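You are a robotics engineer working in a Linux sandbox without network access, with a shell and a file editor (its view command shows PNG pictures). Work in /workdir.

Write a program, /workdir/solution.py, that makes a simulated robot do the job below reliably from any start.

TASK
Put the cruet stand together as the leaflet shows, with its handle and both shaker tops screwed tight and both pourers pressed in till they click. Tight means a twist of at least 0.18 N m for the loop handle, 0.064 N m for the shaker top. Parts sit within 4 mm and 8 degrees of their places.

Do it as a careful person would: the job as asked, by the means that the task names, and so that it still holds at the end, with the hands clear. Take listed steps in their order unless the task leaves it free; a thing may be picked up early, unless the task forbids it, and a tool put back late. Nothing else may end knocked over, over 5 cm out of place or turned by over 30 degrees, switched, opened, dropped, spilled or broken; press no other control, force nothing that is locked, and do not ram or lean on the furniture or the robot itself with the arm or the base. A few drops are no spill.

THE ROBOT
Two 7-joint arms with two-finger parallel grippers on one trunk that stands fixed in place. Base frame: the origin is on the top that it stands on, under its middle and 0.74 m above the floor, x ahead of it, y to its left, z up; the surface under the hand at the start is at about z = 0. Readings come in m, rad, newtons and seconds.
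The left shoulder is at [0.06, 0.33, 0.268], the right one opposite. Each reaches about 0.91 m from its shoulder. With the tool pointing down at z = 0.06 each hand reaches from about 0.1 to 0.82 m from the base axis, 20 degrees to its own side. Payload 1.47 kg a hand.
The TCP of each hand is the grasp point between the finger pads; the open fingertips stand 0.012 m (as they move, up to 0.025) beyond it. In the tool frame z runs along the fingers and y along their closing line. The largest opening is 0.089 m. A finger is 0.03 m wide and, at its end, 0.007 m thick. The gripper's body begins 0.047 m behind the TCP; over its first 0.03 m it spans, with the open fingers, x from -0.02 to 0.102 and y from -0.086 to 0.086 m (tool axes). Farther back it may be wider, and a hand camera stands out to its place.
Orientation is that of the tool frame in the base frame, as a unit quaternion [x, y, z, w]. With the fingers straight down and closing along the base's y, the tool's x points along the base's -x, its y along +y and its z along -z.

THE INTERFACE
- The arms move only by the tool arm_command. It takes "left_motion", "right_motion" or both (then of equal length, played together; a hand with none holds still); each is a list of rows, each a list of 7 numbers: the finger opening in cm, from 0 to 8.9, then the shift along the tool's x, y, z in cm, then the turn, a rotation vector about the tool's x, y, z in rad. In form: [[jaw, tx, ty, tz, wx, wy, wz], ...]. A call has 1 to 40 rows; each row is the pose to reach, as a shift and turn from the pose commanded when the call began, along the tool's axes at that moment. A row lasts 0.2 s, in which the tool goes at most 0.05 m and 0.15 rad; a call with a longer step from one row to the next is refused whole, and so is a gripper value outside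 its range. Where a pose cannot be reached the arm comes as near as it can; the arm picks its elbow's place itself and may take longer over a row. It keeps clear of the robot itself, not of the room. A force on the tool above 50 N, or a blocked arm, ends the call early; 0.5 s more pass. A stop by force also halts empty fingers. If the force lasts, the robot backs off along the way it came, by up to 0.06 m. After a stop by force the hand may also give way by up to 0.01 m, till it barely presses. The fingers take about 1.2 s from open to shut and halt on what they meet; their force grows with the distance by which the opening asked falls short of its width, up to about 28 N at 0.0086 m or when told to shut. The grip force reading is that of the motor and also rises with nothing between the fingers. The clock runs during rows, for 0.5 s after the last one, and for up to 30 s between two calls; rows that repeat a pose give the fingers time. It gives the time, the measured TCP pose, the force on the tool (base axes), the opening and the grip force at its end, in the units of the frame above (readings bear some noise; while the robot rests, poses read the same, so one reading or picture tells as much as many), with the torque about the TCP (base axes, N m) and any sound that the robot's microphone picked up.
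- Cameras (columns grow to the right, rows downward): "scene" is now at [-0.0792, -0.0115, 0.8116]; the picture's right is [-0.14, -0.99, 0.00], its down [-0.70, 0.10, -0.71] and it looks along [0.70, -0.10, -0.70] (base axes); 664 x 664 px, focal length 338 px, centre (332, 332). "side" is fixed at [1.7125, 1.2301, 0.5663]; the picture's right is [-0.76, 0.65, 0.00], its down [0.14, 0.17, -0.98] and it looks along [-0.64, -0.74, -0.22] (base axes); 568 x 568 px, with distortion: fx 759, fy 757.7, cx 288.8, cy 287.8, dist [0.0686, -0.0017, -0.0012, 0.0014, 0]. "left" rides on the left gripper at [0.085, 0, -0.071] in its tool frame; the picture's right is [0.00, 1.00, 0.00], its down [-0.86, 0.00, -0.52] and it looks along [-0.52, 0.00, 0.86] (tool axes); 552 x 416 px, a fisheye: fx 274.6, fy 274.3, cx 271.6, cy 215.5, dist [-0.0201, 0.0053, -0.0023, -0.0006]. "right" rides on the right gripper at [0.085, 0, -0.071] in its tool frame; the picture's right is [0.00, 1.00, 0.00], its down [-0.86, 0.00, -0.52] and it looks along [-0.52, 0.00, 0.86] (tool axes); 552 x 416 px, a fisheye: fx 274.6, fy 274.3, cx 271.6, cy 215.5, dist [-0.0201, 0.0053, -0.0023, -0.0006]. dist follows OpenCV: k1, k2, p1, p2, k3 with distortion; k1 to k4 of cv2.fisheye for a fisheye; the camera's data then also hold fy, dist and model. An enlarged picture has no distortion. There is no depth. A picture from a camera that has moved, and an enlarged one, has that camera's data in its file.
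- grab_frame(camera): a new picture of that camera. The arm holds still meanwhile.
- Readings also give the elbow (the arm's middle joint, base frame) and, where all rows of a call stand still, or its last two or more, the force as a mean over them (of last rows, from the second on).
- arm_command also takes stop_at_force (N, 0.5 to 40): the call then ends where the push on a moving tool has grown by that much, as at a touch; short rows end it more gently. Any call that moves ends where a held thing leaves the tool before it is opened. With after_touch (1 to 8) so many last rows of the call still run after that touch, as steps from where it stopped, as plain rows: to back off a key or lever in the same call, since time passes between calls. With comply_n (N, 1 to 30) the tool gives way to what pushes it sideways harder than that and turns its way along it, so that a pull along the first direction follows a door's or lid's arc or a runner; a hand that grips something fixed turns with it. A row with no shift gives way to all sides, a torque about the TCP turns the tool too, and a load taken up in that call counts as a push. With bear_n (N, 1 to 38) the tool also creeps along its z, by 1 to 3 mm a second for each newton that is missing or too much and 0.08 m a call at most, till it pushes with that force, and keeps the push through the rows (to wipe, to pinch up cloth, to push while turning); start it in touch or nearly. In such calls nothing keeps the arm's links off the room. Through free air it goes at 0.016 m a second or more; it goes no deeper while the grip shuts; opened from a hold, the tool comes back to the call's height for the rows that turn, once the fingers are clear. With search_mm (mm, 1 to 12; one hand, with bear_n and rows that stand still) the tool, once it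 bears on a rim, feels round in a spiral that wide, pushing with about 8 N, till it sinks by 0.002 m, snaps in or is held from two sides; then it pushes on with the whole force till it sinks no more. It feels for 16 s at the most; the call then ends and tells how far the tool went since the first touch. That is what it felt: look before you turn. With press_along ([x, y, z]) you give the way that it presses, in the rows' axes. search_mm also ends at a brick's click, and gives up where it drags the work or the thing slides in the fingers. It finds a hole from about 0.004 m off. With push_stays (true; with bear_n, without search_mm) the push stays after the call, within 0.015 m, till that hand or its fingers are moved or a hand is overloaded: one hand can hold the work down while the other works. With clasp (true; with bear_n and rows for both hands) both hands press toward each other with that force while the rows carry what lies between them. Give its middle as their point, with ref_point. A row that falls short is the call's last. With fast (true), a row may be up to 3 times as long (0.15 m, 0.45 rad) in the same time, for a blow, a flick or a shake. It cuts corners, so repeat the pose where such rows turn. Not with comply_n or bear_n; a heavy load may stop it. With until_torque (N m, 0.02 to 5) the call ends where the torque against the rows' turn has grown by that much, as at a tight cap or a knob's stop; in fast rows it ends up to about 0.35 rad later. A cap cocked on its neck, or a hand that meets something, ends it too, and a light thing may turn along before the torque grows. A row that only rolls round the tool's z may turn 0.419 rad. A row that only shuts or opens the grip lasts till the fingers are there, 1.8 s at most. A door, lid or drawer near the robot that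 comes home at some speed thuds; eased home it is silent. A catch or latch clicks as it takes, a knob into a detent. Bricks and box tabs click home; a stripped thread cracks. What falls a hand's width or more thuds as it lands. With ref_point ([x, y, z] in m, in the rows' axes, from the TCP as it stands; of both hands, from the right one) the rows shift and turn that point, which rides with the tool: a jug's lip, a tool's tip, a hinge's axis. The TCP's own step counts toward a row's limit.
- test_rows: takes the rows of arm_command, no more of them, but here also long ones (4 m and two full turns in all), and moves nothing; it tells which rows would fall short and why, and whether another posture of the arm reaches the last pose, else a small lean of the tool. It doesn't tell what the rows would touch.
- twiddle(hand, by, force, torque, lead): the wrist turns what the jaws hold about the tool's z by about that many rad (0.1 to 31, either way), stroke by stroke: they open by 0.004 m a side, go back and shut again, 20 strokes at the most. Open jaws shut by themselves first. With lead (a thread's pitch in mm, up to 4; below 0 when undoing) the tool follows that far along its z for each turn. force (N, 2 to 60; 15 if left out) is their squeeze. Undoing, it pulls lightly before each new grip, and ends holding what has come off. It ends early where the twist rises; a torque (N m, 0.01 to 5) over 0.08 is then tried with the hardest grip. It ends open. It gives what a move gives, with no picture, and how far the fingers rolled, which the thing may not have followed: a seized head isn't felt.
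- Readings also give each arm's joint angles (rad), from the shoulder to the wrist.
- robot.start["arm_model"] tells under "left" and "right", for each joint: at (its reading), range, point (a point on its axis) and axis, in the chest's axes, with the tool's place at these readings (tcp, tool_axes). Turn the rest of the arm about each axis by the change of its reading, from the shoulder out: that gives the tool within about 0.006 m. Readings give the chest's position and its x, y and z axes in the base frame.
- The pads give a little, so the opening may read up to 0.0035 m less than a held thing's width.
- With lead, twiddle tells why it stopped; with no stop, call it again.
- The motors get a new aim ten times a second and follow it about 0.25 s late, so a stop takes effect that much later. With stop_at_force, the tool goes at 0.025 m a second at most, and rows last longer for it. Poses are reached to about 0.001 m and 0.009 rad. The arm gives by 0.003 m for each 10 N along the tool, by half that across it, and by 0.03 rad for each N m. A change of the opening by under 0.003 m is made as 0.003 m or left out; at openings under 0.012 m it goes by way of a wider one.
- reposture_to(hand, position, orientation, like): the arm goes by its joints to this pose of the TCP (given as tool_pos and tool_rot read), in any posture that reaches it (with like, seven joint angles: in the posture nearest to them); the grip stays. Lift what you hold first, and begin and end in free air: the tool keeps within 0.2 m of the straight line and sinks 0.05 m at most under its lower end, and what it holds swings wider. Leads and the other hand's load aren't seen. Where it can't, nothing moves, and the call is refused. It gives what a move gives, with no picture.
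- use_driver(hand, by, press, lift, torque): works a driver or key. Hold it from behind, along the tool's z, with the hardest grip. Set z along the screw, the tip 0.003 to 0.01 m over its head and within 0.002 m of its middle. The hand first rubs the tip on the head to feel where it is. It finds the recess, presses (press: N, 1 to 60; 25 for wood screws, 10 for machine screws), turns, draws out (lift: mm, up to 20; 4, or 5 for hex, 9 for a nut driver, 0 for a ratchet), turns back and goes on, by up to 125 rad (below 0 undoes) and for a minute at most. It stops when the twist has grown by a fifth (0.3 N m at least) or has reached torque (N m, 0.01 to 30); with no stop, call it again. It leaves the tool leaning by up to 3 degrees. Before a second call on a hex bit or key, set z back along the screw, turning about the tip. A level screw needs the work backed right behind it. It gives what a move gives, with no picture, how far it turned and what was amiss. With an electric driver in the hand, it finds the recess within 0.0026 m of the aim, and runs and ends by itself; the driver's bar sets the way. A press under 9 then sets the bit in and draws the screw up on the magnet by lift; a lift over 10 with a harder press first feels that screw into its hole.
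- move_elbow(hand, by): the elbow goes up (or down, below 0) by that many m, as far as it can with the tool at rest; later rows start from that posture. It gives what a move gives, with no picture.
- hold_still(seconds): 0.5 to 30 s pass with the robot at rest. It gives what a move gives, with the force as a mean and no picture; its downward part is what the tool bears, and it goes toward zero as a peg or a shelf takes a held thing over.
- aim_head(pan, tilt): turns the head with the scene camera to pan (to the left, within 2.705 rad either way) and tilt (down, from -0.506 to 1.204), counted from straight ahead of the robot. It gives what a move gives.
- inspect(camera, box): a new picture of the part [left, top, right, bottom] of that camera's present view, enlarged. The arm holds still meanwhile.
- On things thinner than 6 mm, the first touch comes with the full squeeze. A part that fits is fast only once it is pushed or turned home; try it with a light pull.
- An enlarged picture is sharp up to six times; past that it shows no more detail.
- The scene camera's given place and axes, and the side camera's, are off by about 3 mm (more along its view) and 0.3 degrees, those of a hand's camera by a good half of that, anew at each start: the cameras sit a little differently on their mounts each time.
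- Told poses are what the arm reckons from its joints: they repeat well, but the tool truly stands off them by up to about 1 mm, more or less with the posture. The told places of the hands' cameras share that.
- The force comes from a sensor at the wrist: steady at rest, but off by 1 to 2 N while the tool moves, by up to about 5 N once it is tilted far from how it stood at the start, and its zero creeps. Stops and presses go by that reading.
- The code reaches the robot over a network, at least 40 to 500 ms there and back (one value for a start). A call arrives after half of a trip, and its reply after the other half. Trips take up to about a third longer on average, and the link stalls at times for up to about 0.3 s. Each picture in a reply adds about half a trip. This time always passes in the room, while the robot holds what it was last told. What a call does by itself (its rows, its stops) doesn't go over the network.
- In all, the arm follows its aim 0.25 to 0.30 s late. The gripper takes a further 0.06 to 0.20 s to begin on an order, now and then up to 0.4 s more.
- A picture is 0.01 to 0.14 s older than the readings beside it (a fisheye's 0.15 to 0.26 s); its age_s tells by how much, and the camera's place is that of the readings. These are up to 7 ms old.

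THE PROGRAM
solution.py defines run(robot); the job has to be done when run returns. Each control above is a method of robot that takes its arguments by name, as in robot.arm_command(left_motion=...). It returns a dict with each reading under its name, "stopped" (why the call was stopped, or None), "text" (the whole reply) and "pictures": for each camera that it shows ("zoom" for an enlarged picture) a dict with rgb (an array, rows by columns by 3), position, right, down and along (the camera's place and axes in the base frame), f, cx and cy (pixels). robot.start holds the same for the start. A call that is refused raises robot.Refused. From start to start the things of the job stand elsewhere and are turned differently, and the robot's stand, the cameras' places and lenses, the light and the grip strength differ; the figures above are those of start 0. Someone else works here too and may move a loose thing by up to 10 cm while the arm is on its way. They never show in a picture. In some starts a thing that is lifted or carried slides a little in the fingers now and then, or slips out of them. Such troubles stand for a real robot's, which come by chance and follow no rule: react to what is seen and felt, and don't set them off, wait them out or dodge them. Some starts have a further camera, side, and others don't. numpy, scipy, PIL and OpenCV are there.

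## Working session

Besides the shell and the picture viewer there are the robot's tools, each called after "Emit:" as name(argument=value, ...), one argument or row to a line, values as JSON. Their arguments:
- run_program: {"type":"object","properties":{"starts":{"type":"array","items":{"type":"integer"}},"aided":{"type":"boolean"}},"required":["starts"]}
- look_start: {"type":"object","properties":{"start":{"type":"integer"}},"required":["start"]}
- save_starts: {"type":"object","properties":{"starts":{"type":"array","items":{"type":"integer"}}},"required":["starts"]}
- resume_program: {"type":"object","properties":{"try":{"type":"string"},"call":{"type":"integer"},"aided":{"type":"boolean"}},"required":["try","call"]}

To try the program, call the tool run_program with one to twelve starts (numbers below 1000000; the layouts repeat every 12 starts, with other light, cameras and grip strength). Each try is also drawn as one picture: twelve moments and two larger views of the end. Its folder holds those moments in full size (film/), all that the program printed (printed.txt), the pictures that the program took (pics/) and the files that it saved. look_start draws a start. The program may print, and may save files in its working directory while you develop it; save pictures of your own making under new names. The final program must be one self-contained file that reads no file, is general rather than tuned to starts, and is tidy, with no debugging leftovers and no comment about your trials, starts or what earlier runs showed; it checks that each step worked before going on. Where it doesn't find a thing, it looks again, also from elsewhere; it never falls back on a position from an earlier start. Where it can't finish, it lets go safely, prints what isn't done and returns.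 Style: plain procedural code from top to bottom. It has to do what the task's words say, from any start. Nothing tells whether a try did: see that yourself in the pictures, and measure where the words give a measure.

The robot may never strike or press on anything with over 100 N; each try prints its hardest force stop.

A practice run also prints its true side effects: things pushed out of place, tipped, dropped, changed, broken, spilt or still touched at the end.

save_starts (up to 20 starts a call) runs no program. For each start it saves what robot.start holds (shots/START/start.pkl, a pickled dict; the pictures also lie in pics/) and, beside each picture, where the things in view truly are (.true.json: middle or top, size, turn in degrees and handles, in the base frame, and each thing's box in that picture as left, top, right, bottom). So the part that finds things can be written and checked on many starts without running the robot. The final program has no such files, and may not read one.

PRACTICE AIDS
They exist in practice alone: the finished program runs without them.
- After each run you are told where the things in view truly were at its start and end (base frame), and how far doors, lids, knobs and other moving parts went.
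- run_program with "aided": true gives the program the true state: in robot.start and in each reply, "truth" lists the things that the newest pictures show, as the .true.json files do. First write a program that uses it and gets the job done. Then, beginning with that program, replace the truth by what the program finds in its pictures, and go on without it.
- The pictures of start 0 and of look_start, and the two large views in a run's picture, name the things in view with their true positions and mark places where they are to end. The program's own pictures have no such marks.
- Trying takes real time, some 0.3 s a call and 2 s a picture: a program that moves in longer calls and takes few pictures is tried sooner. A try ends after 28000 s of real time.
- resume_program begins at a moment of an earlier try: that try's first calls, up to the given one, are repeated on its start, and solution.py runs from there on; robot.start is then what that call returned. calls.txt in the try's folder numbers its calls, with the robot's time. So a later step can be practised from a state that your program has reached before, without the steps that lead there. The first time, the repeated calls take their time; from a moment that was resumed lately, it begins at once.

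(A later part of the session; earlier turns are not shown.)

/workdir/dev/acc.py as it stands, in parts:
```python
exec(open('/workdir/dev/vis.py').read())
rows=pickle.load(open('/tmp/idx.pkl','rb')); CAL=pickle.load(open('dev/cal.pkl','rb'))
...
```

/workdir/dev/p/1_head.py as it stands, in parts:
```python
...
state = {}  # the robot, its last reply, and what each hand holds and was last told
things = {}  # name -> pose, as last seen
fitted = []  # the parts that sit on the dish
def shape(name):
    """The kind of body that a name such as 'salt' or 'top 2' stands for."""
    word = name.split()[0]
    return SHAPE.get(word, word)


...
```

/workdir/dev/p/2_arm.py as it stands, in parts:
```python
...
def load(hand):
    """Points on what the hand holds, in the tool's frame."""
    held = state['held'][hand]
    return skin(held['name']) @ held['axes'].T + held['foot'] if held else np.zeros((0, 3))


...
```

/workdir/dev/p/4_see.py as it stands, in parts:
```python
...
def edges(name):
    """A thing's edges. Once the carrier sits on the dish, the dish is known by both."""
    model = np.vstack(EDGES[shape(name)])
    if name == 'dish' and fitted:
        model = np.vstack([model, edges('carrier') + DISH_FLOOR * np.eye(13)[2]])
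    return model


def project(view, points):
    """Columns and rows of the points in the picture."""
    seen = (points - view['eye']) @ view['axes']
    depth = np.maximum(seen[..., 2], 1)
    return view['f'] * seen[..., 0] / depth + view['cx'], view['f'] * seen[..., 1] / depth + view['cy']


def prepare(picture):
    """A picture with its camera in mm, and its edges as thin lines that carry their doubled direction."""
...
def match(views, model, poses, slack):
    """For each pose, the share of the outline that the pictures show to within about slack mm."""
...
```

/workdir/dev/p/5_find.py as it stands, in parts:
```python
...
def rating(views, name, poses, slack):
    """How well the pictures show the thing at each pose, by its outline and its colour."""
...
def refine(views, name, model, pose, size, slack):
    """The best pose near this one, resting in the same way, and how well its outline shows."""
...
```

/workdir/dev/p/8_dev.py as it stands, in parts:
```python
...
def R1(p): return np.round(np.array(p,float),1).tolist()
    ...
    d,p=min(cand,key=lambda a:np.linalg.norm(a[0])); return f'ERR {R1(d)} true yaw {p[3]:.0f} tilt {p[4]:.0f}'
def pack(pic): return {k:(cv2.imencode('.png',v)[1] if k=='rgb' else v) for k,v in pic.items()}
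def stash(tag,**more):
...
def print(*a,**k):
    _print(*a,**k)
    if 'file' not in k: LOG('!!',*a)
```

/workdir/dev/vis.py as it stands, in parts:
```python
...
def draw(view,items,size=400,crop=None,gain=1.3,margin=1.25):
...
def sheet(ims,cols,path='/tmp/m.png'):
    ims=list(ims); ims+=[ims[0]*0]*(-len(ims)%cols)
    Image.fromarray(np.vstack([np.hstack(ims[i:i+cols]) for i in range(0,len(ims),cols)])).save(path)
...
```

Emit:
run_program(
  starts=[7,0,3,4],
  aided=true,
)

```text
start 7: the program ran to its end; ended at 464 s after 316 calls; force stops 0; side effects: none; picture: runs/029_start7/film.png
truly, at the start (base frame, m): cruet stand dish middle [0.516, 0.134, 0.044], turned 83.0 degrees; ring carrier middle [0.42, -0.179, 0.038], turned 88.0 degrees; oil cruet middle [0.577, -0.13, 0.059], turned 88.0 degrees; vinegar cruet middle [0.397, 0.355, 0.059], turned 90.0 degrees; salt shaker middle [0.497, 0.355, 0.035], turned 90.0 degrees; pepper shaker middle [0.573, -0.21, 0.035], turned 88.0 degrees; toothpick holder middle [0.587, 0.35, 0.038], turned 90.0 degrees; loop handle middle [0.511, -0.283, 0.052], turned 88.0 degrees; pourer middle [0.411, 0.452, 0.016], turned -83.0 degrees; pourer middle [0.496, 0.588, 0.012], turned 29.0 degrees; shaker top middle [0.535, 0.417, 0.013], turned -179.0 degrees; shaker top middle [0.472, 0.435, 0.013], turned 14.0 degrees; cruet leaflet middle [0.176, -0.006, 0.133], turned 93.0 degrees; right cruet tray middle [0.497, 0.425, 0.008], turned 90.0 degrees; left cruet tray middle [0.474, -0.201, 0.01], turned 88.0 degrees
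truly, at the end (base frame, m): cruet stand dish middle [0.498, 0.013, 0.048], turned 100.0 degrees; ring carrier middle [0.42, -0.179, 0.038], turned 88.0 degrees; oil cruet middle [0.577, -0.13, 0.059], turned 88.0 degrees; vinegar cruet middle [0.397, 0.355, 0.059], turned 90.0 degrees; salt shaker middle [0.497, 0.355, 0.035], turned 90.0 degrees; pepper shaker middle [0.573, -0.21, 0.035], turned 88.0 degrees; toothpick holder middle [0.587, 0.35, 0.038], turned 90.0 degrees; loop handle middle [0.511, -0.283, 0.052], turned 88.0 degrees; pourer middle [0.411, 0.452, 0.016], turned -83.0 degrees; pourer middle [0.496, 0.588, 0.012], turned 29.0 degrees; shaker top middle [0.535, 0.417, 0.013], turned -179.0 degrees; shaker top middle [0.472, 0.435, 0.013], turned 14.0 degrees; right cruet tray middle [0.497, 0.425, 0.008], turned 90.0 degrees; red staff t-shirt middle [0.463, 0.737, 0.044], its own corners (two of the hem, then the upper outer ends) [[0.472, 0.642, 0.005], [0.444, 0.747, 0.002], [0.592, 0.656, 0.012], [0.403, 0.667, 0.001]], the middle of its top edge [0.495, 0.848, 0.005], 12% lying open; left cruet tray middle [0.474, -0.201, 0.01], turned 88.0 degrees
Mishap: the dish has moved between the pictures.
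Mishap: the dish has moved between the pictures.
Mishap: the dish has moved between the pictures.
Mishap: the dish has moved between the pictures.
Mishap: the dish has moved between the pictures.
Mishap: the dish has moved between the pictures.
Not done: checking the cameras; fitting the carrier; screwing on the handle; setting in the holder; setting in the pepper; setting in the salt; screwing on top 1; screwing on top 2; setting in the oil; setting in the vinegar; pressing in pourer 1; pressing in pourer 2.

start 0: the program ran to its end; ended at 366 s after 309 calls; force stops 0; side effects: none; picture: runs/029_start0/film.png
truly, at the start (base frame, m): cruet stand dish middle [0.567, -0.191, 0.044], turned -154.0 degrees; ring carrier middle [0.497, -0.463, 0.038], turned 78.0 degrees; oil cruet middle [0.66, -0.443, 0.059], turned 78.0 degrees; vinegar cruet middle [0.447, 0.105, 0.059], turned 90.0 degrees; salt shaker middle [0.547, 0.105, 0.035], turned 90.0 degrees; pepper shaker middle [0.642, -0.521, 0.035], turned 78.0 degrees; toothpick holder middle [0.637, 0.1, 0.038], turned 90.0 degrees; loop handle middle [0.568, -0.581, 0.052], turned 78.0 degrees; pourer middle [0.484, 0.172, 0.016], turned -130.0 degrees; pourer middle [0.447, 0.282, 0.016], turned -134.0 degrees; shaker top middle [0.542, 0.334, 0.009], turned -163.0 degrees; shaker top middle [0.647, 0.332, 0.009], turned 12.0 degrees; right cruet tray middle [0.547, 0.175, 0.008], turned 90.0 degrees; cruet leaflet middle [0.222, -0.08, 0.133], turned 88.0 degrees; red staff t-shirt middle [0.513, 0.487, 0.044], its own corners (two of the hem, then the upper outer ends) [[0.521, 0.392, 0.005], [0.494, 0.497, 0.002], [0.642, 0.406, 0.012], [0.453, 0.417, 0.001]], the middle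 of its top edge [0.545, 0.597, 0.005], 12% lying open
truly, at the end (base frame, m): cruet stand dish middle [0.501, -0.003, 0.053], turned -166.0 degrees; ring carrier middle [0.497, -0.463, 0.038], turned 78.0 degrees; oil cruet middle [0.66, -0.443, 0.059], turned 78.0 degrees; vinegar cruet middle [0.447, 0.105, 0.059], turned 90.0 degrees; salt shaker middle [0.547, 0.105, 0.035], turned 90.0 degrees; pepper shaker middle [0.642, -0.521, 0.035], turned 78.0 degrees; toothpick holder middle [0.637, 0.1, 0.038], turned 90.0 degrees; loop handle middle [0.568, -0.581, 0.052], turned 78.0 degrees; pourer middle [0.486, 0.17, 0.016], turned -42.0 degrees; pourer middle [0.449, 0.28, 0.016], turned -46.0 degrees; shaker top middle [0.542, 0.334, 0.009], turned -163.0 degrees; shaker top middle [0.647, 0.332, 0.009], turned 12.0 degrees; red staff t-shirt middle [0.513, 0.487, 0.044], its own corners (two of the hem, then the upper outer ends) [[0.521, 0.392, 0.005], [0.494, 0.497, 0.002], [0.642, 0.406, 0.012], [0.453, 0.417, 0.001]], the middle of its top edge [0.545, 0.597, 0.005], 12% lying open; left cruet tray middle [0.546, -0.494, 0.01], turned 78.0 degrees
Mishap: the dish has moved between the pictures.
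Mishap: the dish has moved between the pictures.
Mishap: the dish has moved between the pictures.
Mishap: the dish has moved between the pictures.
Mishap: the dish has moved between the pictures.
Mishap: the dish has moved between the pictures.
Not done: checking the cameras; checking the cameras; fitting the carrier; screwing on the handle; setting in the holder; setting in the pepper; setting in the salt; screwing on top 1; screwing on top 2; setting in the oil; setting in the vinegar; pressing in pourer 1; pressing in pourer 2.

start 3: the program ran to its end; ended at 382 s after 304 calls; force stops 0; side effects: none; picture: runs/029_start3/film.png
truly, at the start (base frame, m): cruet stand dish middle [0.522, -0.132, 0.044], turned 4.0 degrees; ring carrier middle [0.448, -0.5, 0.038], turned 91.0 degrees; oil cruet middle [0.601, -0.443, 0.059], turned 91.0 degrees; vinegar cruet middle [0.447, 0.105, 0.059], turned 90.0 degrees; salt shaker middle [0.547, 0.105, 0.035], turned 90.0 degrees; pepper shaker middle [0.602, -0.523, 0.035], turned 91.0 degrees; toothpick holder middle [0.637, 0.1, 0.038], turned 90.0 degrees; loop handle middle [0.543, -0.599, 0.052], turned 91.0 degrees; pourer middle [0.543, 0.19, 0.016], turned -87.0 degrees; pourer middle [0.451, 0.175, 0.016], turned 150.0 degrees; shaker top middle [0.599, 0.204, 0.013], turned -80.0 degrees; shaker top middle [0.484, 0.338, 0.009], turned -84.0 degrees; cruet leaflet middle [0.227, -0.126, 0.133], turned 88.0 degrees; right cruet tray middle [0.547, 0.175, 0.008], turned 90.0 degrees
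truly, at the end (base frame, m): cruet stand dish middle [0.503, -0.003, 0.053], turned 14.0 degrees; ring carrier middle [0.448, -0.5, 0.038], turned 91.0 degrees; oil cruet middle [0.601, -0.443, 0.059], turned 91.0 degrees; vinegar cruet middle [0.447, 0.105, 0.059], turned 90.0 degrees; salt shaker middle [0.547, 0.105, 0.035], turned 90.0 degrees; pepper shaker middle [0.602, -0.523, 0.035], turned 91.0 degrees; toothpick holder middle [0.637, 0.1, 0.038], turned 90.0 degrees; loop handle middle [0.543, -0.599, 0.052], turned 91.0 degrees; pourer middle [0.541, 0.19, 0.016], turned -175.0 degrees; pourer middle [0.45, 0.174, 0.016], turned -127.0 degrees; shaker top middle [0.599, 0.204, 0.013], turned -80.0 degrees; shaker top middle [0.484, 0.338, 0.009], turned -84.0 degrees; red staff t-shirt middle [0.513, 0.487, 0.044], its own corners (two of the hem, then the upper outer ends) [[0.521, 0.392, 0.005], [0.494, 0.497, 0.002], [0.642, 0.406, 0.012], [0.453, 0.417, 0.001]], the middle of its top edge [0.545, 0.597, 0.005], 12% lying open; left cruet tray middle [0.502, -0.519, 0.01], turned 91.0 degrees
Mishap: the dish has moved between the pictures.
Mishap: the dish has moved between the pictures.
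Mishap: the dish has moved between the pictures.
Mishap: the dish has moved between the pictures.
Mishap: the dish has moved between the pictures.
Mishap: the dish has moved between the pictures.
Not done: checking the cameras; checking the cameras; fitting the carrier; screwing on the handle; setting in the holder; setting in the pepper; setting in the salt; screwing on top 1; screwing on top 2; setting in the oil; setting in the vinegar; pressing in pourer 1; pressing in pourer 2.

start 4: the program ran to its end; ended at 1316 s after 748 calls; force stops 0; side effects: none; picture: runs/029_start4/film.png
truly, at the start (base frame, m): cruet stand dish middle [0.627, -0.084, 0.044], turned -78.0 degrees; ring carrier middle [0.467, -0.416, 0.038], turned 93.0 degrees; oil cruet middle [0.619, -0.353, 0.059], turned 93.0 degrees; vinegar cruet middle [0.447, 0.105, 0.059], turned 90.0 degrees; salt shaker middle [0.547, 0.105, 0.035], turned 90.0 degrees; pepper shaker middle [0.623, -0.433, 0.035], turned 93.0 degrees; toothpick holder middle [0.637, 0.1, 0.038], turned 90.0 degrees; loop handle middle [0.566, -0.511, 0.052], turned 93.0 degrees; pourer middle [0.485, 0.283, 0.016], turned -39.0 degrees; pourer middle [0.657, 0.176, 0.016], turned 58.0 degrees; shaker top middle [0.591, 0.345, 0.009], turned -152.0 degrees; shaker top middle [0.556, 0.157, 0.013], turned -49.0 degrees; cruet leaflet middle [0.219, -0.264, 0.133], turned 91.0 degrees; right cruet tray middle [0.547, 0.175, 0.008], turned 90.0 degrees
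truly, at the end (base frame, m): cruet stand dish middle [0.499, -0.07, 0.044], turned -142.0 degrees; ring carrier middle [0.505, -0.066, 0.04], turned 128.0 degrees; oil cruet middle [0.618, -0.354, 0.059], turned 93.0 degrees; vinegar cruet middle [0.447, 0.105, 0.059], turned 90.0 degrees; salt shaker middle [0.549, -0.093, 0.037], turned 47.0 degrees; pepper shaker middle [0.492, -0.018, 0.037], turned 81.0 degrees; toothpick holder middle [0.539, -0.041, 0.04], turned 58.0 degrees; loop handle middle [0.499, -0.07, 0.122], turned 133.0 degrees; pourer middle [0.484, 0.281, 0.016], turned -122.0 degrees; pourer middle [0.659, 0.175, 0.016], turned -31.0 degrees; shaker top middle [0.543, -0.095, 0.076], turned -80.0 degrees; shaker top middle [0.492, -0.018, 0.065], turned -102.0 degrees; red staff t-shirt middle [0.512, 0.487, 0.044], its own corners (two of the hem, then the upper outer ends) [[0.521, 0.393, 0.005], [0.493, 0.497, 0.002], [0.642, 0.406, 0.012], [0.453, 0.417, 0.001]], the middle of its top edge [0.545, 0.598, 0.005], 12% lying open; left cruet tray middle [0.522, -0.433, 0.01], turned 93.0 degrees; cruet leaflet middle [0.219, -0.264, 0.133], turned 91.0 degrees
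Mishap: the pepper is not where it should be.
Mishap: the fingers did not get hold of the top 1.
Mishap: the pepper is not where it should be.
Mishap: there is no room to take the top 2.
Mishap: there is no room to take the top 2.
Mishap: there is no room to take the top 2.
Mishap: there is no room to take the top 2.
Mishap: there is no room to take the top 2.
Not done: screwing on top 2; setting in the oil; setting in the vinegar; pressing in pourer 1; pressing in pourer 2.
```

```bash
cd /workdir; cut -c1-170 runs/029_start0/log.txt | head -95
```

```text
== STEP place_dish () a001 after call 0
#3 3 straighten<travel r [360.1, -154.4, 333.8, 0.0, 0.0] F[-0.1, 0.0, -0.1] T0.0 w88.9 [1.1, -0.5, -0.4, 2.2, -0.2, 1.4, -2.4]
#4 4 straighten<travel r [359.7, -154.2, 333.8, 0.0, 0.0] F[0.2, -0.4, 0.1] T0.01 w88.9 [0.5, -0.4, -0.0, 2.2, -0.0, 1.4, -2.6]
#5 10 travel<park r [470.2, -480.0, 340.3, 179.9, 15.1] F[-0.1, 0.0, -0.2] T-0.01 w88.9 [-0.2, -0.3, -0.1, 2.1, 0.1, 1.1, -0.4]
#6 15 travel<survey l [470.1, 100.6, 339.6, -180.0, 15.1] F[0.0, -0.1, -0.2] T0.02 w88.9 [0.9, -0.2, -0.3, 2.0, -0.2, 1.1, 0.7]
#11 17 straighten<travel l [469.9, 99.6, 340.6, 179.9, 14.9] F[0.0, -0.2, -0.4] T0.02 w88.9 [0.9, -0.2, -0.3, 2.0, -0.2, 1.1, 0.7]
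#12 18 straighten<travel l [469.8, 100.0, 339.9, 179.9, 14.9] F[0.1, -0.2, -0.2] T0.02 w88.9 [0.5, -0.2, 0.0, 2.0, -0.1, 1.1, 0.6]
#13 20 travel<survey l [470.2, 290.2, 340.0, 179.9, 15.1] F[0.0, -0.6, 0.0] T0.03 w88.9 [0.4, -0.4, -0.2, 2.2, -0.2, 1.1, 0.2]
#18 23 travel<survey l [468.9, 480.6, 339.4, 180.0, 14.8] F[0.3, -0.4, 0.1] T0.03 w88.9 [0.3, -0.4, -0.5, 2.1, -0.2, 1.1, -0.2]
#23 26 travel<survey r [469.5, -99.8, 339.6, -179.9, 15.1] F[-0.2, -0.8, -0.2] T0.03 w88.9 [0.1, -0.2, 0.4, 2.0, -0.0, 1.1, 0.5]
#28 28 straighten<travel r [470.2, -100.0, 339.3, -179.8, 15.1] F[0.0, -0.6, 0.1] T0.02 w88.9 [0.1, -0.2, 0.4, 2.0, -0.1, 1.1, 0.5]
#29 29 straighten<travel r [469.8, -100.5, 339.6, -180.0, 14.9] F[-0.3, -0.1, 0.4] T0.0 w88.9 [0.5, -0.2, 0.0, 2.0, -0.1, 1.1, 0.6]
#30 32 travel<survey r [469.8, -290.4, 339.9, -180.0, 15.1] F[-0.3, -0.1, -0.1] T0.0 w88.9 [0.4, -0.4, -0.2, 2.2, -0.2, 1.1, 0.2]
#35 34 travel<survey r [470.0, -479.8, 339.7, -179.9, 14.9] F[0.0, -0.2, -0.4] T0.0 w88.9 [0.3, -0.4, -0.6, 2.1, -0.2, 1.1, -0.2]
      search tray 1 0.93
      search tray 2 0.93
      search dish 0.86
      search carrier 0.88
      search oil 0.72
      search vinegar 0.46
      search pepper 0.81
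      search salt 0.65
      search socket 1 0.86
      search socket 2 0.79
      search handle 0.56
      search top 1 0.58
      search top 2 0.54
      search holder 0.49
      search pourer 1 0.63
      search pourer 2 0.54
   SURVEY s002 missing [] 131 s
       leaflet [223.0, -84.0, 0.0, -1.2, 0.0] 
       tray 1 [546.2, -491.8, 0.0, 167.4, 0.0] 
       tray 2 [546.2, -491.8, 0.0, 167.4, 0.0] 
       dish [569.1, -189.1, 0.0, 0.0, 0.0] ERR [2.1, 1.9, 0.0] true yaw -154 tilt 0
       carrier [490.9, -460.3, 4.0, 77.6, 0.0] ERR [2.3, 0.9, 0.0] true yaw 78 tilt 0
       oil [661.5, -441.2, 4.0, 0.0, 0.0] ERR [1.5, 1.8, 0.0] true yaw 78 tilt 0
       vinegar [445.8, 102.8, 0.0, 0.0, 0.0] ERR [-1.2, -2.2, -4.0] true yaw 90 tilt 0
       pepper [644.2, -519.8, 4.0, 0.0, 0.0] ERR [2.2, 1.2, 0.0] true yaw 78 tilt 0
       salt [546.0, 102.8, 0.0, 0.0, 0.0] ERR [-1.0, -2.2, -4.0] true yaw 90 tilt 0
       socket 1 [446.0, 247.8, 0.0, 0.0, 0.0] 
       socket 2 [526.0, 247.8, 0.0, 0.0, 0.0] 
       handle [569.2, -580.5, 4.0, 348.0, 0.0] ERR [1.2, 0.5, 0.0] true yaw 168 tilt 0
       top 1 [645.2, 331.2, 0.0, 0.0, 0.0] ERR [-1.8, -0.8, 0.0] true yaw 12 tilt 0
       top 2 [766.2, -459.8, 16.0, 89.6, 90.0] ERR [119.2, -782.8, 7.0] true yaw 12 tilt 0
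       holder [636.0, 97.8, 0.0, 0.0, 0.0] ERR [-1.0, -2.2, -4.0] true yaw 90 tilt 0
       pourer 1 [464.3, 297.9, 10.1, 224.6, 84.0] ERR [-1.8, -2.9, -3.1] true yaw -134 tilt 90
       pourer 2 [500.1, 189.5, 11.5, 228.8, 88.5] ERR [-1.7, -2.8, -3.8] true yaw -130 tilt 90
   GRASP right [569.1, -189.1, 75.0, -180.0, 0.0] gap 37.6 opening 40
#40 66 straighten<travel r [470.0, -479.9, 339.6, -179.8, 15.1] F[0.0, -0.3, -0.3] T0.0 w40.0 [0.3, -0.4, -0.6, 2.1, -0.2, 1.1, -0.2]
#41 68 straighten<travel r [469.7, -480.0, 340.0, -179.8, 15.1] F[0.2, 0.0, 0.2] T0.0 w40.0 [-0.3, -0.3, -0.1, 2.1, 0.1, 1.1, -0.4]
#42 72 travel<grasp r [569.1, -189.1, 135.1, 179.9, -0.1] F[0.1, -0.3, 0.1] T0.0 w40.0 [0.0, 0.3, 0.3, 1.9, -0.1, 0.9, 0.4]
   LOOK k003 dish [569.1, -189.4, 0.0, 0.0, 0.0] rate 0.55 moved 0.2 ERR [2.1, 1.6, 0.0] true yaw -154 tilt 0
#44 74 grasp<place_dish r [569.1, -189.2, 129.9, 179.9, -0.1] F[0.0, -0.3, -0.1] T-0.01 w40.0
   LOOK k004 dish [568.9, -189.0, 0.0, 0.0, 0.0] rate 0.55 moved 0.5 ERR [1.9, 2.0, 0.0] true yaw -154 tilt 0
#46 75 grasp<place_dish r [569.2, -189.0, 110.1, 179.9, -0.1] F[0.0, -0.2, 0.2] T-0.01 w40.0
#47 77 grasp<place_dish r [569.3, -189.4, 75.4, 179.9, -0.1] F[-0.3, -0.1, 0.2] T-0.01 w40.0
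#48 79 set_jaws<grasp r [569.1, -190.2, 75.2, 179.9, -0.1] F[-0.4, -2.4, 0.2] T0.02 w10.8
#49 80 set_jaws<square_up r [569.3, -189.5, 75.1, 179.9, -0.1] F[0.2, 0.1, 0.3] T-0.01 w24.4
#50 82 square_up<place_dish r [568.7, -189.2, 74.4, -154.5, 0.0] F[-0.3, 0.0, 0.0] T-0.01 w24.4
#51 83 set_jaws<square_up r [568.8, -189.6, 75.6, -154.5, 0.0] F[0.1, -0.7, 0.1] T0.0 w7.9
#52 86 travel<place_dish r [499.1, -20.1, 99.6, -169.7, 0.0] F[-0.3, 0.0, -4.6] T-0.01 w7.9 [0.2, 0.4, 0.4, 1.9, -0.2, 0.8, 0.6]
#53 87 lower<lower r [499.6, -19.9, 91.7, -170.2, 0.1] F[-0.1, -0.3, -4.4] T0.0 w7.9
#54 88 lower<lower r [499.9, -20.5, 88.9, -170.1, 0.3] F[-0.6, -0.3, -4.4] T-0.01 w7.9 stopped in row 4 (right hand): TOUCH
   LOWER short 13.3
#55 90 set_jaws<release r [500.0, -20.3, 88.8, -170.1, 0.1] F[0.0, -0.1, 0.2] T-0.01 w39.6
#56 92 release<place_dish r [500.1, -19.4, 149.1, -170.1, 0.1] F[-0.5, 0.2, 0.2] T-0.01 w39.6
   LOOK k005 dish [499.8, -11.8, 0.0, 190.0, 0.0] rate 0.41 moved 8.3 ERR [1.8, 4.2, 2.0] true yaw -170 tilt 6
== STEP calibrate ('left',) a006 after call 57
#58 93 straighten<travel r [500.6, -19.0, 260.0, -170.1, 0.1] F[0.0, -0.1, 0.3] T-0.01 w39.6 [0.2, 0.2, 0.4, 1.7, -0.1, 1.2, 0.5]
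#59 94 straighten<travel r [499.6, -20.3, 260.1, -170.1, 0.1] F[-0.5, 0.1, 0.0] T-0.01 w39.6 [0.6, 0.2, 0.0, 1.7, -0.0, 1.2, 0.4]
#60 98 travel<park r [469.7, -480.8, 340.1, 179.9, 14.9] F[-0.3, -0.5, 0.1] T0.0 w39.6 [0.1, -0.4, -0.4, 2.1, -0.1, 1.1, -0.3]
#61 99 straighten<travel l [469.7, 479.6, 339.8, 180.0, 14.8] F[0.1, -0.6, 0.2] T0.04 w88.9 [0.3, -0.4, -0.5, 2.1, -0.1, 1.1, -0.2]
#62 100 straighten<travel l [469.9, 479.7, 340.3, 180.0, 15.1] F[0.0, -0.4, 0.1] T0.03 w88.9 [-0.3, -0.3, -0.1, 2.1, 0.1, 1.1, -0.4]
#63 105 travel<calibrate l [499.5, -12.1, 150.1, 32.4, -0.1] F[0.1, 0.0, 0.3] T0.01 w88.9 [0.3, 0.4, 0.4, 1.8, -0.2, 1.0, -1.8]
   LOOK k007 dish [501.4, 3.0, 0.0, 190.0, 0.0] rate 0.43 moved 14.8 ERR [0.4, 6.0, 2.0] true yaw -166 tilt 7
#65 107 straighten<travel l [500.1, -11.8, 260.6, 32.0, -0.1] F[0.0, -0.4, 0.2] T0.01 w88.9 [0.3, 0.3, 0.4, 1.6, -0.1, 1.3, -1.8]
#66 108 straighten<travel l [499.3, -11.7, 260.2, 32.0, -0.0] F[0.3, -0.1, 0.3] T0.01 w88.9 [0.6, 0.3, 0.0, 1.6, -0.0, 1.3, -1.9]
#67 112 travel<calibrate l [500.9, 3.3, 150.1, 142.1, 0.1] F[0.2, -0.4, 0.1] T0.01 w88.9 [0.8, 0.3, -0.2, 1.8, 0.1, 1.0, -0.1]
   LOOK k008 dish [498.2, 1.4, 0.0, 190.0, 0.0] rate 0.42 moved 3.5 ERR [-2.8, 4.4, 2.0] true yaw -166 tilt 7
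#69 116 travel<calibrate l [498.7, 1.1, 150.2, -107.8, -0.2] F[0.2, -0.1, 0.2] T0.0 w88.9 [1.1, 0.4, -0.5, 1.8, 0.2, 1.0, 1.8]
   LOOK k009 dish [502.4, 0.0, 0.0, 190.0, 0.0] rate 0.37 moved 4.3 ERR [1.4, 3.0, 2.0] true yaw -166 tilt 7
!! Mishap: the dish has moved between the pictures.
#71 120 let_go<attempt l [498.5, 0.7, 210.2, -107.8, 0.2] F[0.1, -0.2, 0.0] T0.01 w88.9
#72 121 straighten<travel l [498.3, 1.0, 259.6, -107.8, 0.2] F[0.0, -0.3, 0.4] T0.01 w88.9 [1.1, 0.3, -0.5, 1.6, 0.1, 1.3, 1.8]
#73 122 straighten<travel l [499.0, 1.2, 259.8, -108.0, -0.2] F[0.4, -0.4, 0.1] T0.01 w88.9 [0.6, 0.2, 0.0, 1.6, 0.0, 1.3, 1.9]
#74 125 travel<survey l [469.5, 99.9, 339.9, -179.9, 15.2] F[0.0, -0.8, -0.3] T0.04 w88.9 [0.6, -0.2, -0.0, 2.0, -0.2, 1.1, 0.6]
#79 128 travel<survey l [469.8, 290.0, 340.2, -179.9, 15.1] F[0.2, -0.7, 0.1] T0.04 w88.9 [0.5, -0.5, -0.3, 2.2, -0.2, 1.1, 0.3]
#84 130 travel<survey l [470.3, 480.0, 340.3, 179.8, 15.1] F[0.1, -0.6, 0.2] T0.03 w88.9 [0.3, -0.4, -0.6, 2.1, -0.2, 1.1, -0.2]
#89 132 straighten<travel r [470.0, -480.4, 339.8, 179.9, 14.9] F[-0.5, -0.3, 0.0] T0.0 w39.6 [0.1, -0.4, -0.4, 2.1, -0.1, 1.1, -0.3]
#90 133 straighten<travel r [470.3, -480.0, 339.7, 180.0, 14.9] F[-0.8, -0.2, 0.0] T0.0 w39.6 [-0.3, -0.3, -0.0, 2.1, 0.1, 1.1, -0.4]
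#91 136 travel<survey r [470.0, -99.7, 340.2, 179.9, 14.9] F[0.0, -0.2, -0.2] T0.0 w39.6 [0.0, -0.2, 0.5, 2.0, -0.0, 1.1, 0.5]
#96 138 straighten<travel r [470.2, -99.9, 340.1, 179.9, 14.8] F[-0.1, -0.3, -0.2] T0.0 w39.6 [0.0, -0.2, 0.5, 2.0, -0.0, 1.1, 0.5]
#97 139 straighten<travel r [469.9, -99.7, 340.1, 179.9, 14.9] F[-0.2, -0.2, 0.1] T0.0 w39.6 [0.5, -0.2, 0.0, 2.0, -0.1, 1.1, 0.6]
#98 141 travel<survey r [469.7, -290.3, 339.6, 179.9, 14.9] F[-0.4, -0.3, 0.2] T0.01 w39.6 [0.4, -0.4, -0.2, 2.2, -0.2, 1.1, 0.2]
```

```bash
cd /workdir; cat > dev/dv.py <<'E'
import os
os.environ.setdefault('PARTS','1_head 2_arm 3_move 4_see 5_find 6_task')
exec(open('/workdir/dev/vis.py').read())
src=open('/workdir/dev/p/8_dev.py').read()
exec(src[src.index('def R1'):src.index('def pack')])
def unpack(pic):
    pic=dict(pic); pic['rgb']=cv2.imdecode(pic['rgb'],1); return pic
def restore(path):
    k=pickle.load(open(glob.glob(path)[0],'rb')); things.clear(); things.update(k['things']); fitted[:]=k['fitted']; state.clear(); state.update(k['state']); state['reply']=k['reply']; return k
def sviews(k):
    V=[prepare(unpack(v['pic'])) for v in k['views']]
    for v,s in zip(V,k['views']):
        lens=state['lens'][s['hand']]; v['eye']+=v['axes']@np.zeros(3)
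    return V,[t for v in k['views'] for t in v['truth']]
def kview(k):
    v=prepare(unpack(k['pic'])); v['eye']=k['eye']; return v
def bestviews(V,p,n=2):
    ok=[v for v in V if all(20<a<v['rgb'].shape[0]-20 for a in project(v,np.array(p[:3],float)))]
    return sorted(ok,key=lambda v:np.linalg.norm(v['eye']-p[:3]))[:n]
E
python3 - <<'E'
exec(open('/workdir/dev/dv.py').read())
k=restore('runs/029_start0/s002.pkl'); V,T=sviews(k)
ims=[]
for p in ([766.2,-459.8,16,89.6,90],[541,332,0,0,0],[645.2,331.2,0,0,0]):
    p=np.array(p); q,_=refine(V,'top 1',edges('top'),p,1,1); print(q,rating(V,'top 1',q[None],1),match(V,edges('top'),q[None],1))
    B=bestviews(V,p,3)
    ims+=[draw(v,[(edges('top'),q)],260,margin=3) for v in (B*3)[:3]]
sheet(ims,3)
E
grep -n "==\|!!\|LOOK\|SURVEY\|LOWER\|CAL\|feel_for" runs/029_start4/log.txt | cut -c1-220 | head -90
```

```text
[ 766.2 -459.8   16.    89.6   90. ] [0.64] [0.64]
[541.   332.75   0.     0.     0.  ] [0.53] [0.53]
[645.2 331.2   0.    0.    0. ] [0.56] [0.56]
1:== STEP place_dish () a001 after call 0
29:   SURVEY s002 missing [] 132 s
51:   LOOK k003 dish [626.9, -84.0, 0.0, 0.0, 0.0] rate 0.68 moved 0.7 ERR [-0.1, 0.0, 0.0] true yaw -78 tilt 0
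53:   LOOK k004 dish [626.6, -83.9, 0.0, 0.0, 0.0] rate 0.68 moved 0.3 ERR [-0.4, 0.1, 0.0] true yaw -78 tilt 0
63:   LOWER short -0.1
66:   LOOK k005 dish [500.2, -69.4, 0.0, 190.0, 0.0] rate 0.69 moved 0.7 ERR [0.2, 0.6, 0.0] true yaw -80 tilt 0
67:== STEP calibrate ('left',) a006 after call 55
74:   LOOK k007 dish [501.1, -69.0, 0.0, 190.0, 0.0] rate 0.59 moved 1.0 ERR [1.1, 1.0, 0.0] true yaw -80 tilt 0
76:   LOOK k008 dish [502.1, -68.5, 0.0, 190.0, 0.0] rate 0.64 moved 1.1 ERR [2.1, 1.5, 0.0] true yaw -80 tilt 0
78:   LOOK k009 dish [500.9, -68.0, 0.0, 190.0, 0.0] rate 0.55 moved 1.3 ERR [0.9, 2.0, 0.0] true yaw -80 tilt 0
79:   CAL [-0.5, 0.5, 1.3]
80:== STEP calibrate ('right',) a010 after call 66
87:   LOOK k011 dish [501.3, -70.4, 0.0, 190.0, 0.0] rate 0.72 moved 1.9 ERR [1.3, -0.4, 0.0] true yaw -80 tilt 0
91:   LOOK k012 dish [499.7, -69.5, 0.0, 190.0, 0.0] rate 0.65 moved 1.8 ERR [-0.3, 0.5, 0.0] true yaw -80 tilt 0
93:   LOOK k013 dish [499.8, -71.2, 0.0, 190.0, 0.0] rate 0.78 moved 1.6 ERR [-0.2, -1.2, 0.0] true yaw -80 tilt 0
94:   CAL [-0.1, 1.0, 0.8]
95:== STEP fit_carrier () a014 after call 79
100:   LOOK k015 carrier [457.1, -416.6, 0.0, 92.9, 0.0] rate 0.43 moved 2.1 ERR [-1.4, -0.1, -4.0] true yaw 93 tilt 0
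102:   LOOK k016 carrier [457.2, -417.1, 0.0, 92.7, 0.0] rate 0.44 moved 0.5 ERR [-1.3, -0.6, -4.0] true yaw 93 tilt 0
107:   LOOK k017 dish [500.7, -70.2, 0.0, 190.0, 0.0] rate 0.75 moved 0.5 ERR [0.7, -0.2, 0.0] true yaw -80 tilt 0
110:   LOWER short 76.1
111:#93 192 feel_for_seat<deliver r [501.1, -72.0, 70.0, -79.9, 0.4] F[0.0, -0.1, -1.7] T0.02 w17.9 the right tool went since the first touch: [-0.0007, -0.0018, -0.0659]
114:   LOOK k018 carrier [501.0, -70.5, 6.0, -170.0, 0.0] rate 0.57 moved 0.4 ERR [0.5, -0.1, 0.0] true yaw -170 tilt 0
115:== STEP fit_handle () a019 after call 96
118:   LOOK k020 handle [564.4, -511.4, 0.0, 182.4, 0.0] rate 0.76 moved 3.3 ERR [-1.6, -0.4, -4.0] true yaw 183 tilt 0
120:   LOOK k021 handle [564.6, -511.9, 0.0, 182.4, 0.0] rate 0.74 moved 0.6 ERR [-1.4, -0.9, -4.0] true yaw 183 tilt 0
125:   LOOK k022 dish [500.2, -70.0, 0.0, -170.0, 0.0] rate 0.51 moved 0.6 ERR [0.2, 0.0, 0.0] true yaw -80 tilt 0
128:   LOWER short -4.3
131:   LOOK k023 handle [498.5, -71.2, 78.0, -59.6, 0.0] rate 0.53 moved 2.2 ERR [-0.5, -1.2, 0.0] true yaw -60 tilt 0
134:   LOOK k024 dish [499.5, -70.7, 0.0, -169.6, 0.0] rate 0.50 moved 1.1 ERR [0.5, -0.7, 0.0] true yaw -79 tilt 0
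136:   LOOK k025 dish [499.4, -70.6, 0.0, -169.8, 0.0] rate 0.50 moved 0.2 ERR [0.4, -0.6, 0.0] true yaw -79 tilt 0
200:   LOOK k026 dish [499.2, -70.6, 0.0, -170.8, 0.0] rate 0.48 moved 0.1 ERR [0.2, -0.6, 0.0] true yaw -81 tilt 0
201:== STEP fill_ring ('holder',) a027 after call 178
207:   LOOK k028 holder [638.1, 101.8, 4.0, 0.0, 0.0] rate 0.44 moved 0.8 ERR [1.1, 1.8, 0.0] true yaw 90 tilt 0
209:   LOOK k029 holder [637.8, 101.4, 4.0, 0.0, 0.0] rate 0.44 moved 0.5 ERR [0.8, 1.4, 0.0] true yaw 90 tilt 0
214:   LOOK k030 dish [499.9, -69.9, 0.0, -171.3, 0.0] rate 0.43 moved 1.0 ERR [0.9, 0.1, 0.0] true yaw -81 tilt 0
217:   LOWER short -0.2
220:   LOOK k031 holder [492.5, -19.7, 6.0, -110.0, 0.0] rate 0.46 moved 0.6 ERR [0.5, 0.3, 0.0] true yaw 120 tilt 0
221:== STEP fill_ring ('pepper',) a032 after call 195
229:   LOOK k033 pepper [632.8, -444.8, 0.0, 0.0, 0.0] rate 0.13 moved 14.2 ERR [-18.2, 31.2, -4.0] true yaw 88 tilt 0
230:!! Mishap: the pepper is not where it should be.
246:   SURVEY s034 missing [] 2 s
268:   LOOK k035 pepper [650.5, -479.9, 0.0, 0.0, 0.0] rate 0.39 moved 3.1 ERR [-0.5, -3.9, -4.0] true yaw 88 tilt 0
270:   LOOK k036 pepper [650.5, -480.2, 0.0, 0.0, 0.0] rate 0.36 moved 0.4 ERR [-0.5, -4.2, -4.0] true yaw 88 tilt 0
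275:   LOOK k037 dish [500.7, -70.9, 0.0, -170.8, 0.0] rate 0.44 moved 1.2 ERR [1.7, -0.9, 0.0] true yaw -81 tilt 0
278:   LOWER short 3.2
282:   LOOK k038 pepper [449.8, -52.2, 6.0, 0.0, 0.0] rate 0.54 moved 0.4 ERR [-0.2, -0.2, 0.0] true yaw -169 tilt 0
283:== STEP fill_ring ('salt',) a039 after call 257
290:   LOOK k040 salt [548.1, 106.6, 4.0, 0.0, 0.0] rate 0.75 moved 0.6 ERR [1.1, 1.6, 0.0] true yaw 90 tilt 0
292:   LOOK k041 salt [548.1, 106.4, 4.0, 0.0, 0.0] rate 0.75 moved 0.2 ERR [1.1, 1.4, 0.0] true yaw 90 tilt 0
297:   LOOK k042 dish [499.4, -69.1, 0.0, -170.9, 0.0] rate 0.54 moved 2.2 ERR [0.4, 0.9, 0.0] true yaw -81 tilt 0
300:   LOWER short 0.0
303:   LOOK k043 salt [542.9, -35.1, 6.0, -160.0, 0.0] rate 0.71 moved 1.2 ERR [1.9, 1.9, 0.0] true yaw 130 tilt 0
304:== STEP fit_top ('top 1',) a044 after call 275
307:   LOOK k045 top 1 [592.4, 346.1, 0.0, 0.0, 0.0] rate 0.60 moved 0.6 ERR [1.4, 1.1, 0.0] true yaw -152 tilt 0
309:   LOOK k046 top 1 [592.5, 346.2, 0.0, 0.0, 0.0] rate 0.58 moved 0.2 ERR [1.5, 1.2, 0.0] true yaw -152 tilt 0
315:   LOOK k047 salt [542.1, -33.2, 6.0, -160.0, 0.0] rate 0.35 moved 2.0 ERR [1.1, 3.8, 0.0] true yaw 130 tilt 0
318:   LOWER short 4.8
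319:#288 582 feel_for_seat<deliver l [545.0, -31.5, 91.5, 49.1, 30.6] F[0.2, 0.4, 0.6] T0.03 w31.6 the left tool went since the first touch: [0.0025, 0.0025, -0.0054] stopped in row 2 (left hand): it sank and bears again
322:   LOOK k048 top 1 [541.2, -37.8, 62.0, 50.0, 0.0] rate 0.59 moved 4.7 ERR [-47.8, -38.8, 44.0] true yaw 8 tilt 180
325:   LOOK k049 salt [542.9, -35.7, 6.0, -160.0, 0.0] rate 0.72 moved 2.6 ERR [0.9, 1.3, 0.0] true yaw 136 tilt 0
327:   LOOK k050 salt [542.9, -35.6, 6.0, -160.0, 0.0] rate 0.68 moved 0.1 ERR [0.9, 1.4, 0.0] true yaw 136 tilt 0
331:!! Mishap: the fingers did not get hold of the top 1.
345:   SURVEY s051 missing [] 16 s
365:   LOOK k052 top 1 [587.5, -0.4, 0.0, 0.0, 0.0] rate 0.39 moved 2.9 ERR [-1.5, -1.4, -18.0] true yaw 8 tilt 180
367:   LOOK k053 top 1 [587.6, -1.0, 0.0, 0.0, 0.0] rate 0.40 moved 0.6 ERR [-1.4, -2.0, -18.0] true yaw 8 tilt 180
372:   LOOK k054 salt [543.6, -35.1, 6.0, -159.6, 0.0] rate 0.58 moved 1.9 ERR [1.6, 1.9, 0.0] true yaw 136 tilt 0
375:   LOWER short 5.1
376:#346 685 feel_for_seat<deliver l [543.6, -35.5, 96.6, -130.3, -29.6] F[1.9, 0.9, 7.6] T0.01 w31.6 the left tool went since the first touch: [-0.001, 0.0, 0.0]
380:   LOOK k055 top 1 [540.9, -39.0, 62.0, -130.0, 0.0] rate 0.52 moved 4.8 ERR [-4.1, -5.0, -23.0] true yaw 8 tilt 180
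383:   LOOK k056 salt [543.4, -35.0, 6.0, -159.6, 0.0] rate 0.69 moved 0.3 ERR [1.4, 2.0, 0.0] true yaw 135 tilt 0
385:   LOOK k057 salt [543.4, -34.9, 6.0, -159.6, 0.0] rate 0.67 moved 0.1 ERR [1.4, 2.1, 0.0] true yaw 135 tilt 0
474:   LOOK k058 salt [544.1, -34.5, 6.0, -159.6, 0.0] rate 0.62 moved 0.8 ERR [1.1, 1.5, 0.0] true yaw 108 tilt 0
475:== STEP fit_top ('top 2',) a059 after call 443
478:   LOOK k060 top 2 [556.4, 158.1, 4.0, 0.0, 0.0] rate 0.55 moved 1.2 ERR [0.4, 1.1, 0.0] true yaw -49 tilt 0
480:   LOOK k061 top 2 [556.4, 158.4, 4.0, 0.0, 0.0] rate 0.58 moved 0.2 ERR [0.4, 1.4, 0.0] true yaw -49 tilt 0
485:   LOOK k062 pepper [451.0, -50.5, 6.0, 0.2, 0.0] rate 0.43 moved 3.1 ERR [1.0, 0.5, 0.0] true yaw -169 tilt 0
488:   LOWER short 3.6
489:#455 919 feel_for_seat<deliver l [450.6, -49.4, 90.5, 169.3, 29.9] F[-5.8, -0.6, 9.9] T-0.01 w31.6 the left tool went since the first touch: [-0.001, 0.0022, -0.0044]
493:   LOOK k063 top 2 [449.3, -49.3, 62.0, 170.0, 0.0] rate 0.70 moved 2.2 ERR [1.3, 0.7, 0.0] true yaw 19 tilt 0
496:   LOOK k064 dish [499.6, -67.9, 0.0, -171.7, 0.0] rate 0.60 moved 2.8 ERR [1.6, 2.1, 0.0] true yaw -81 tilt 0
498:   LOOK k065 dish [499.6, -68.4, 0.0, -171.7, 0.0] rate 0.60 moved 0.5 ERR [1.6, 1.6, 0.0] true yaw -81 tilt 0
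507:   LOOK k066 dish [498.6, -67.6, 0.0, -232.1, 0.0] rate 0.60 moved 1.2 ERR [1.6, 1.4, 0.0] true yaw -142 tilt 0
510:   LOOK k067 pepper [492.0, -19.9, 6.0, -61.3, 0.0] rate 0.31 moved 4.6 ERR [2.0, -3.9, 0.0] true yaw 149 tilt 0
512:   LOOK k068 pepper [489.8, -19.1, 6.0, -61.3, 0.0] rate 0.30 moved 2.3 ERR [-0.2, -3.1, 0.0] true yaw 149 tilt 0
595:   LOOK k069 pepper [493.0, -15.9, 6.0, -61.3, 0.0] rate 0.27 moved 4.5 ERR [1.0, 2.1, 0.0] true yaw 81 tilt 0
596:!! Mishap: the pepper is not where it should be.
611:   SURVEY s070 missing [] 18 s
630:!! Mishap: there is no room to take the top 2.
645:   SURVEY s071 missing [] 1 s
```

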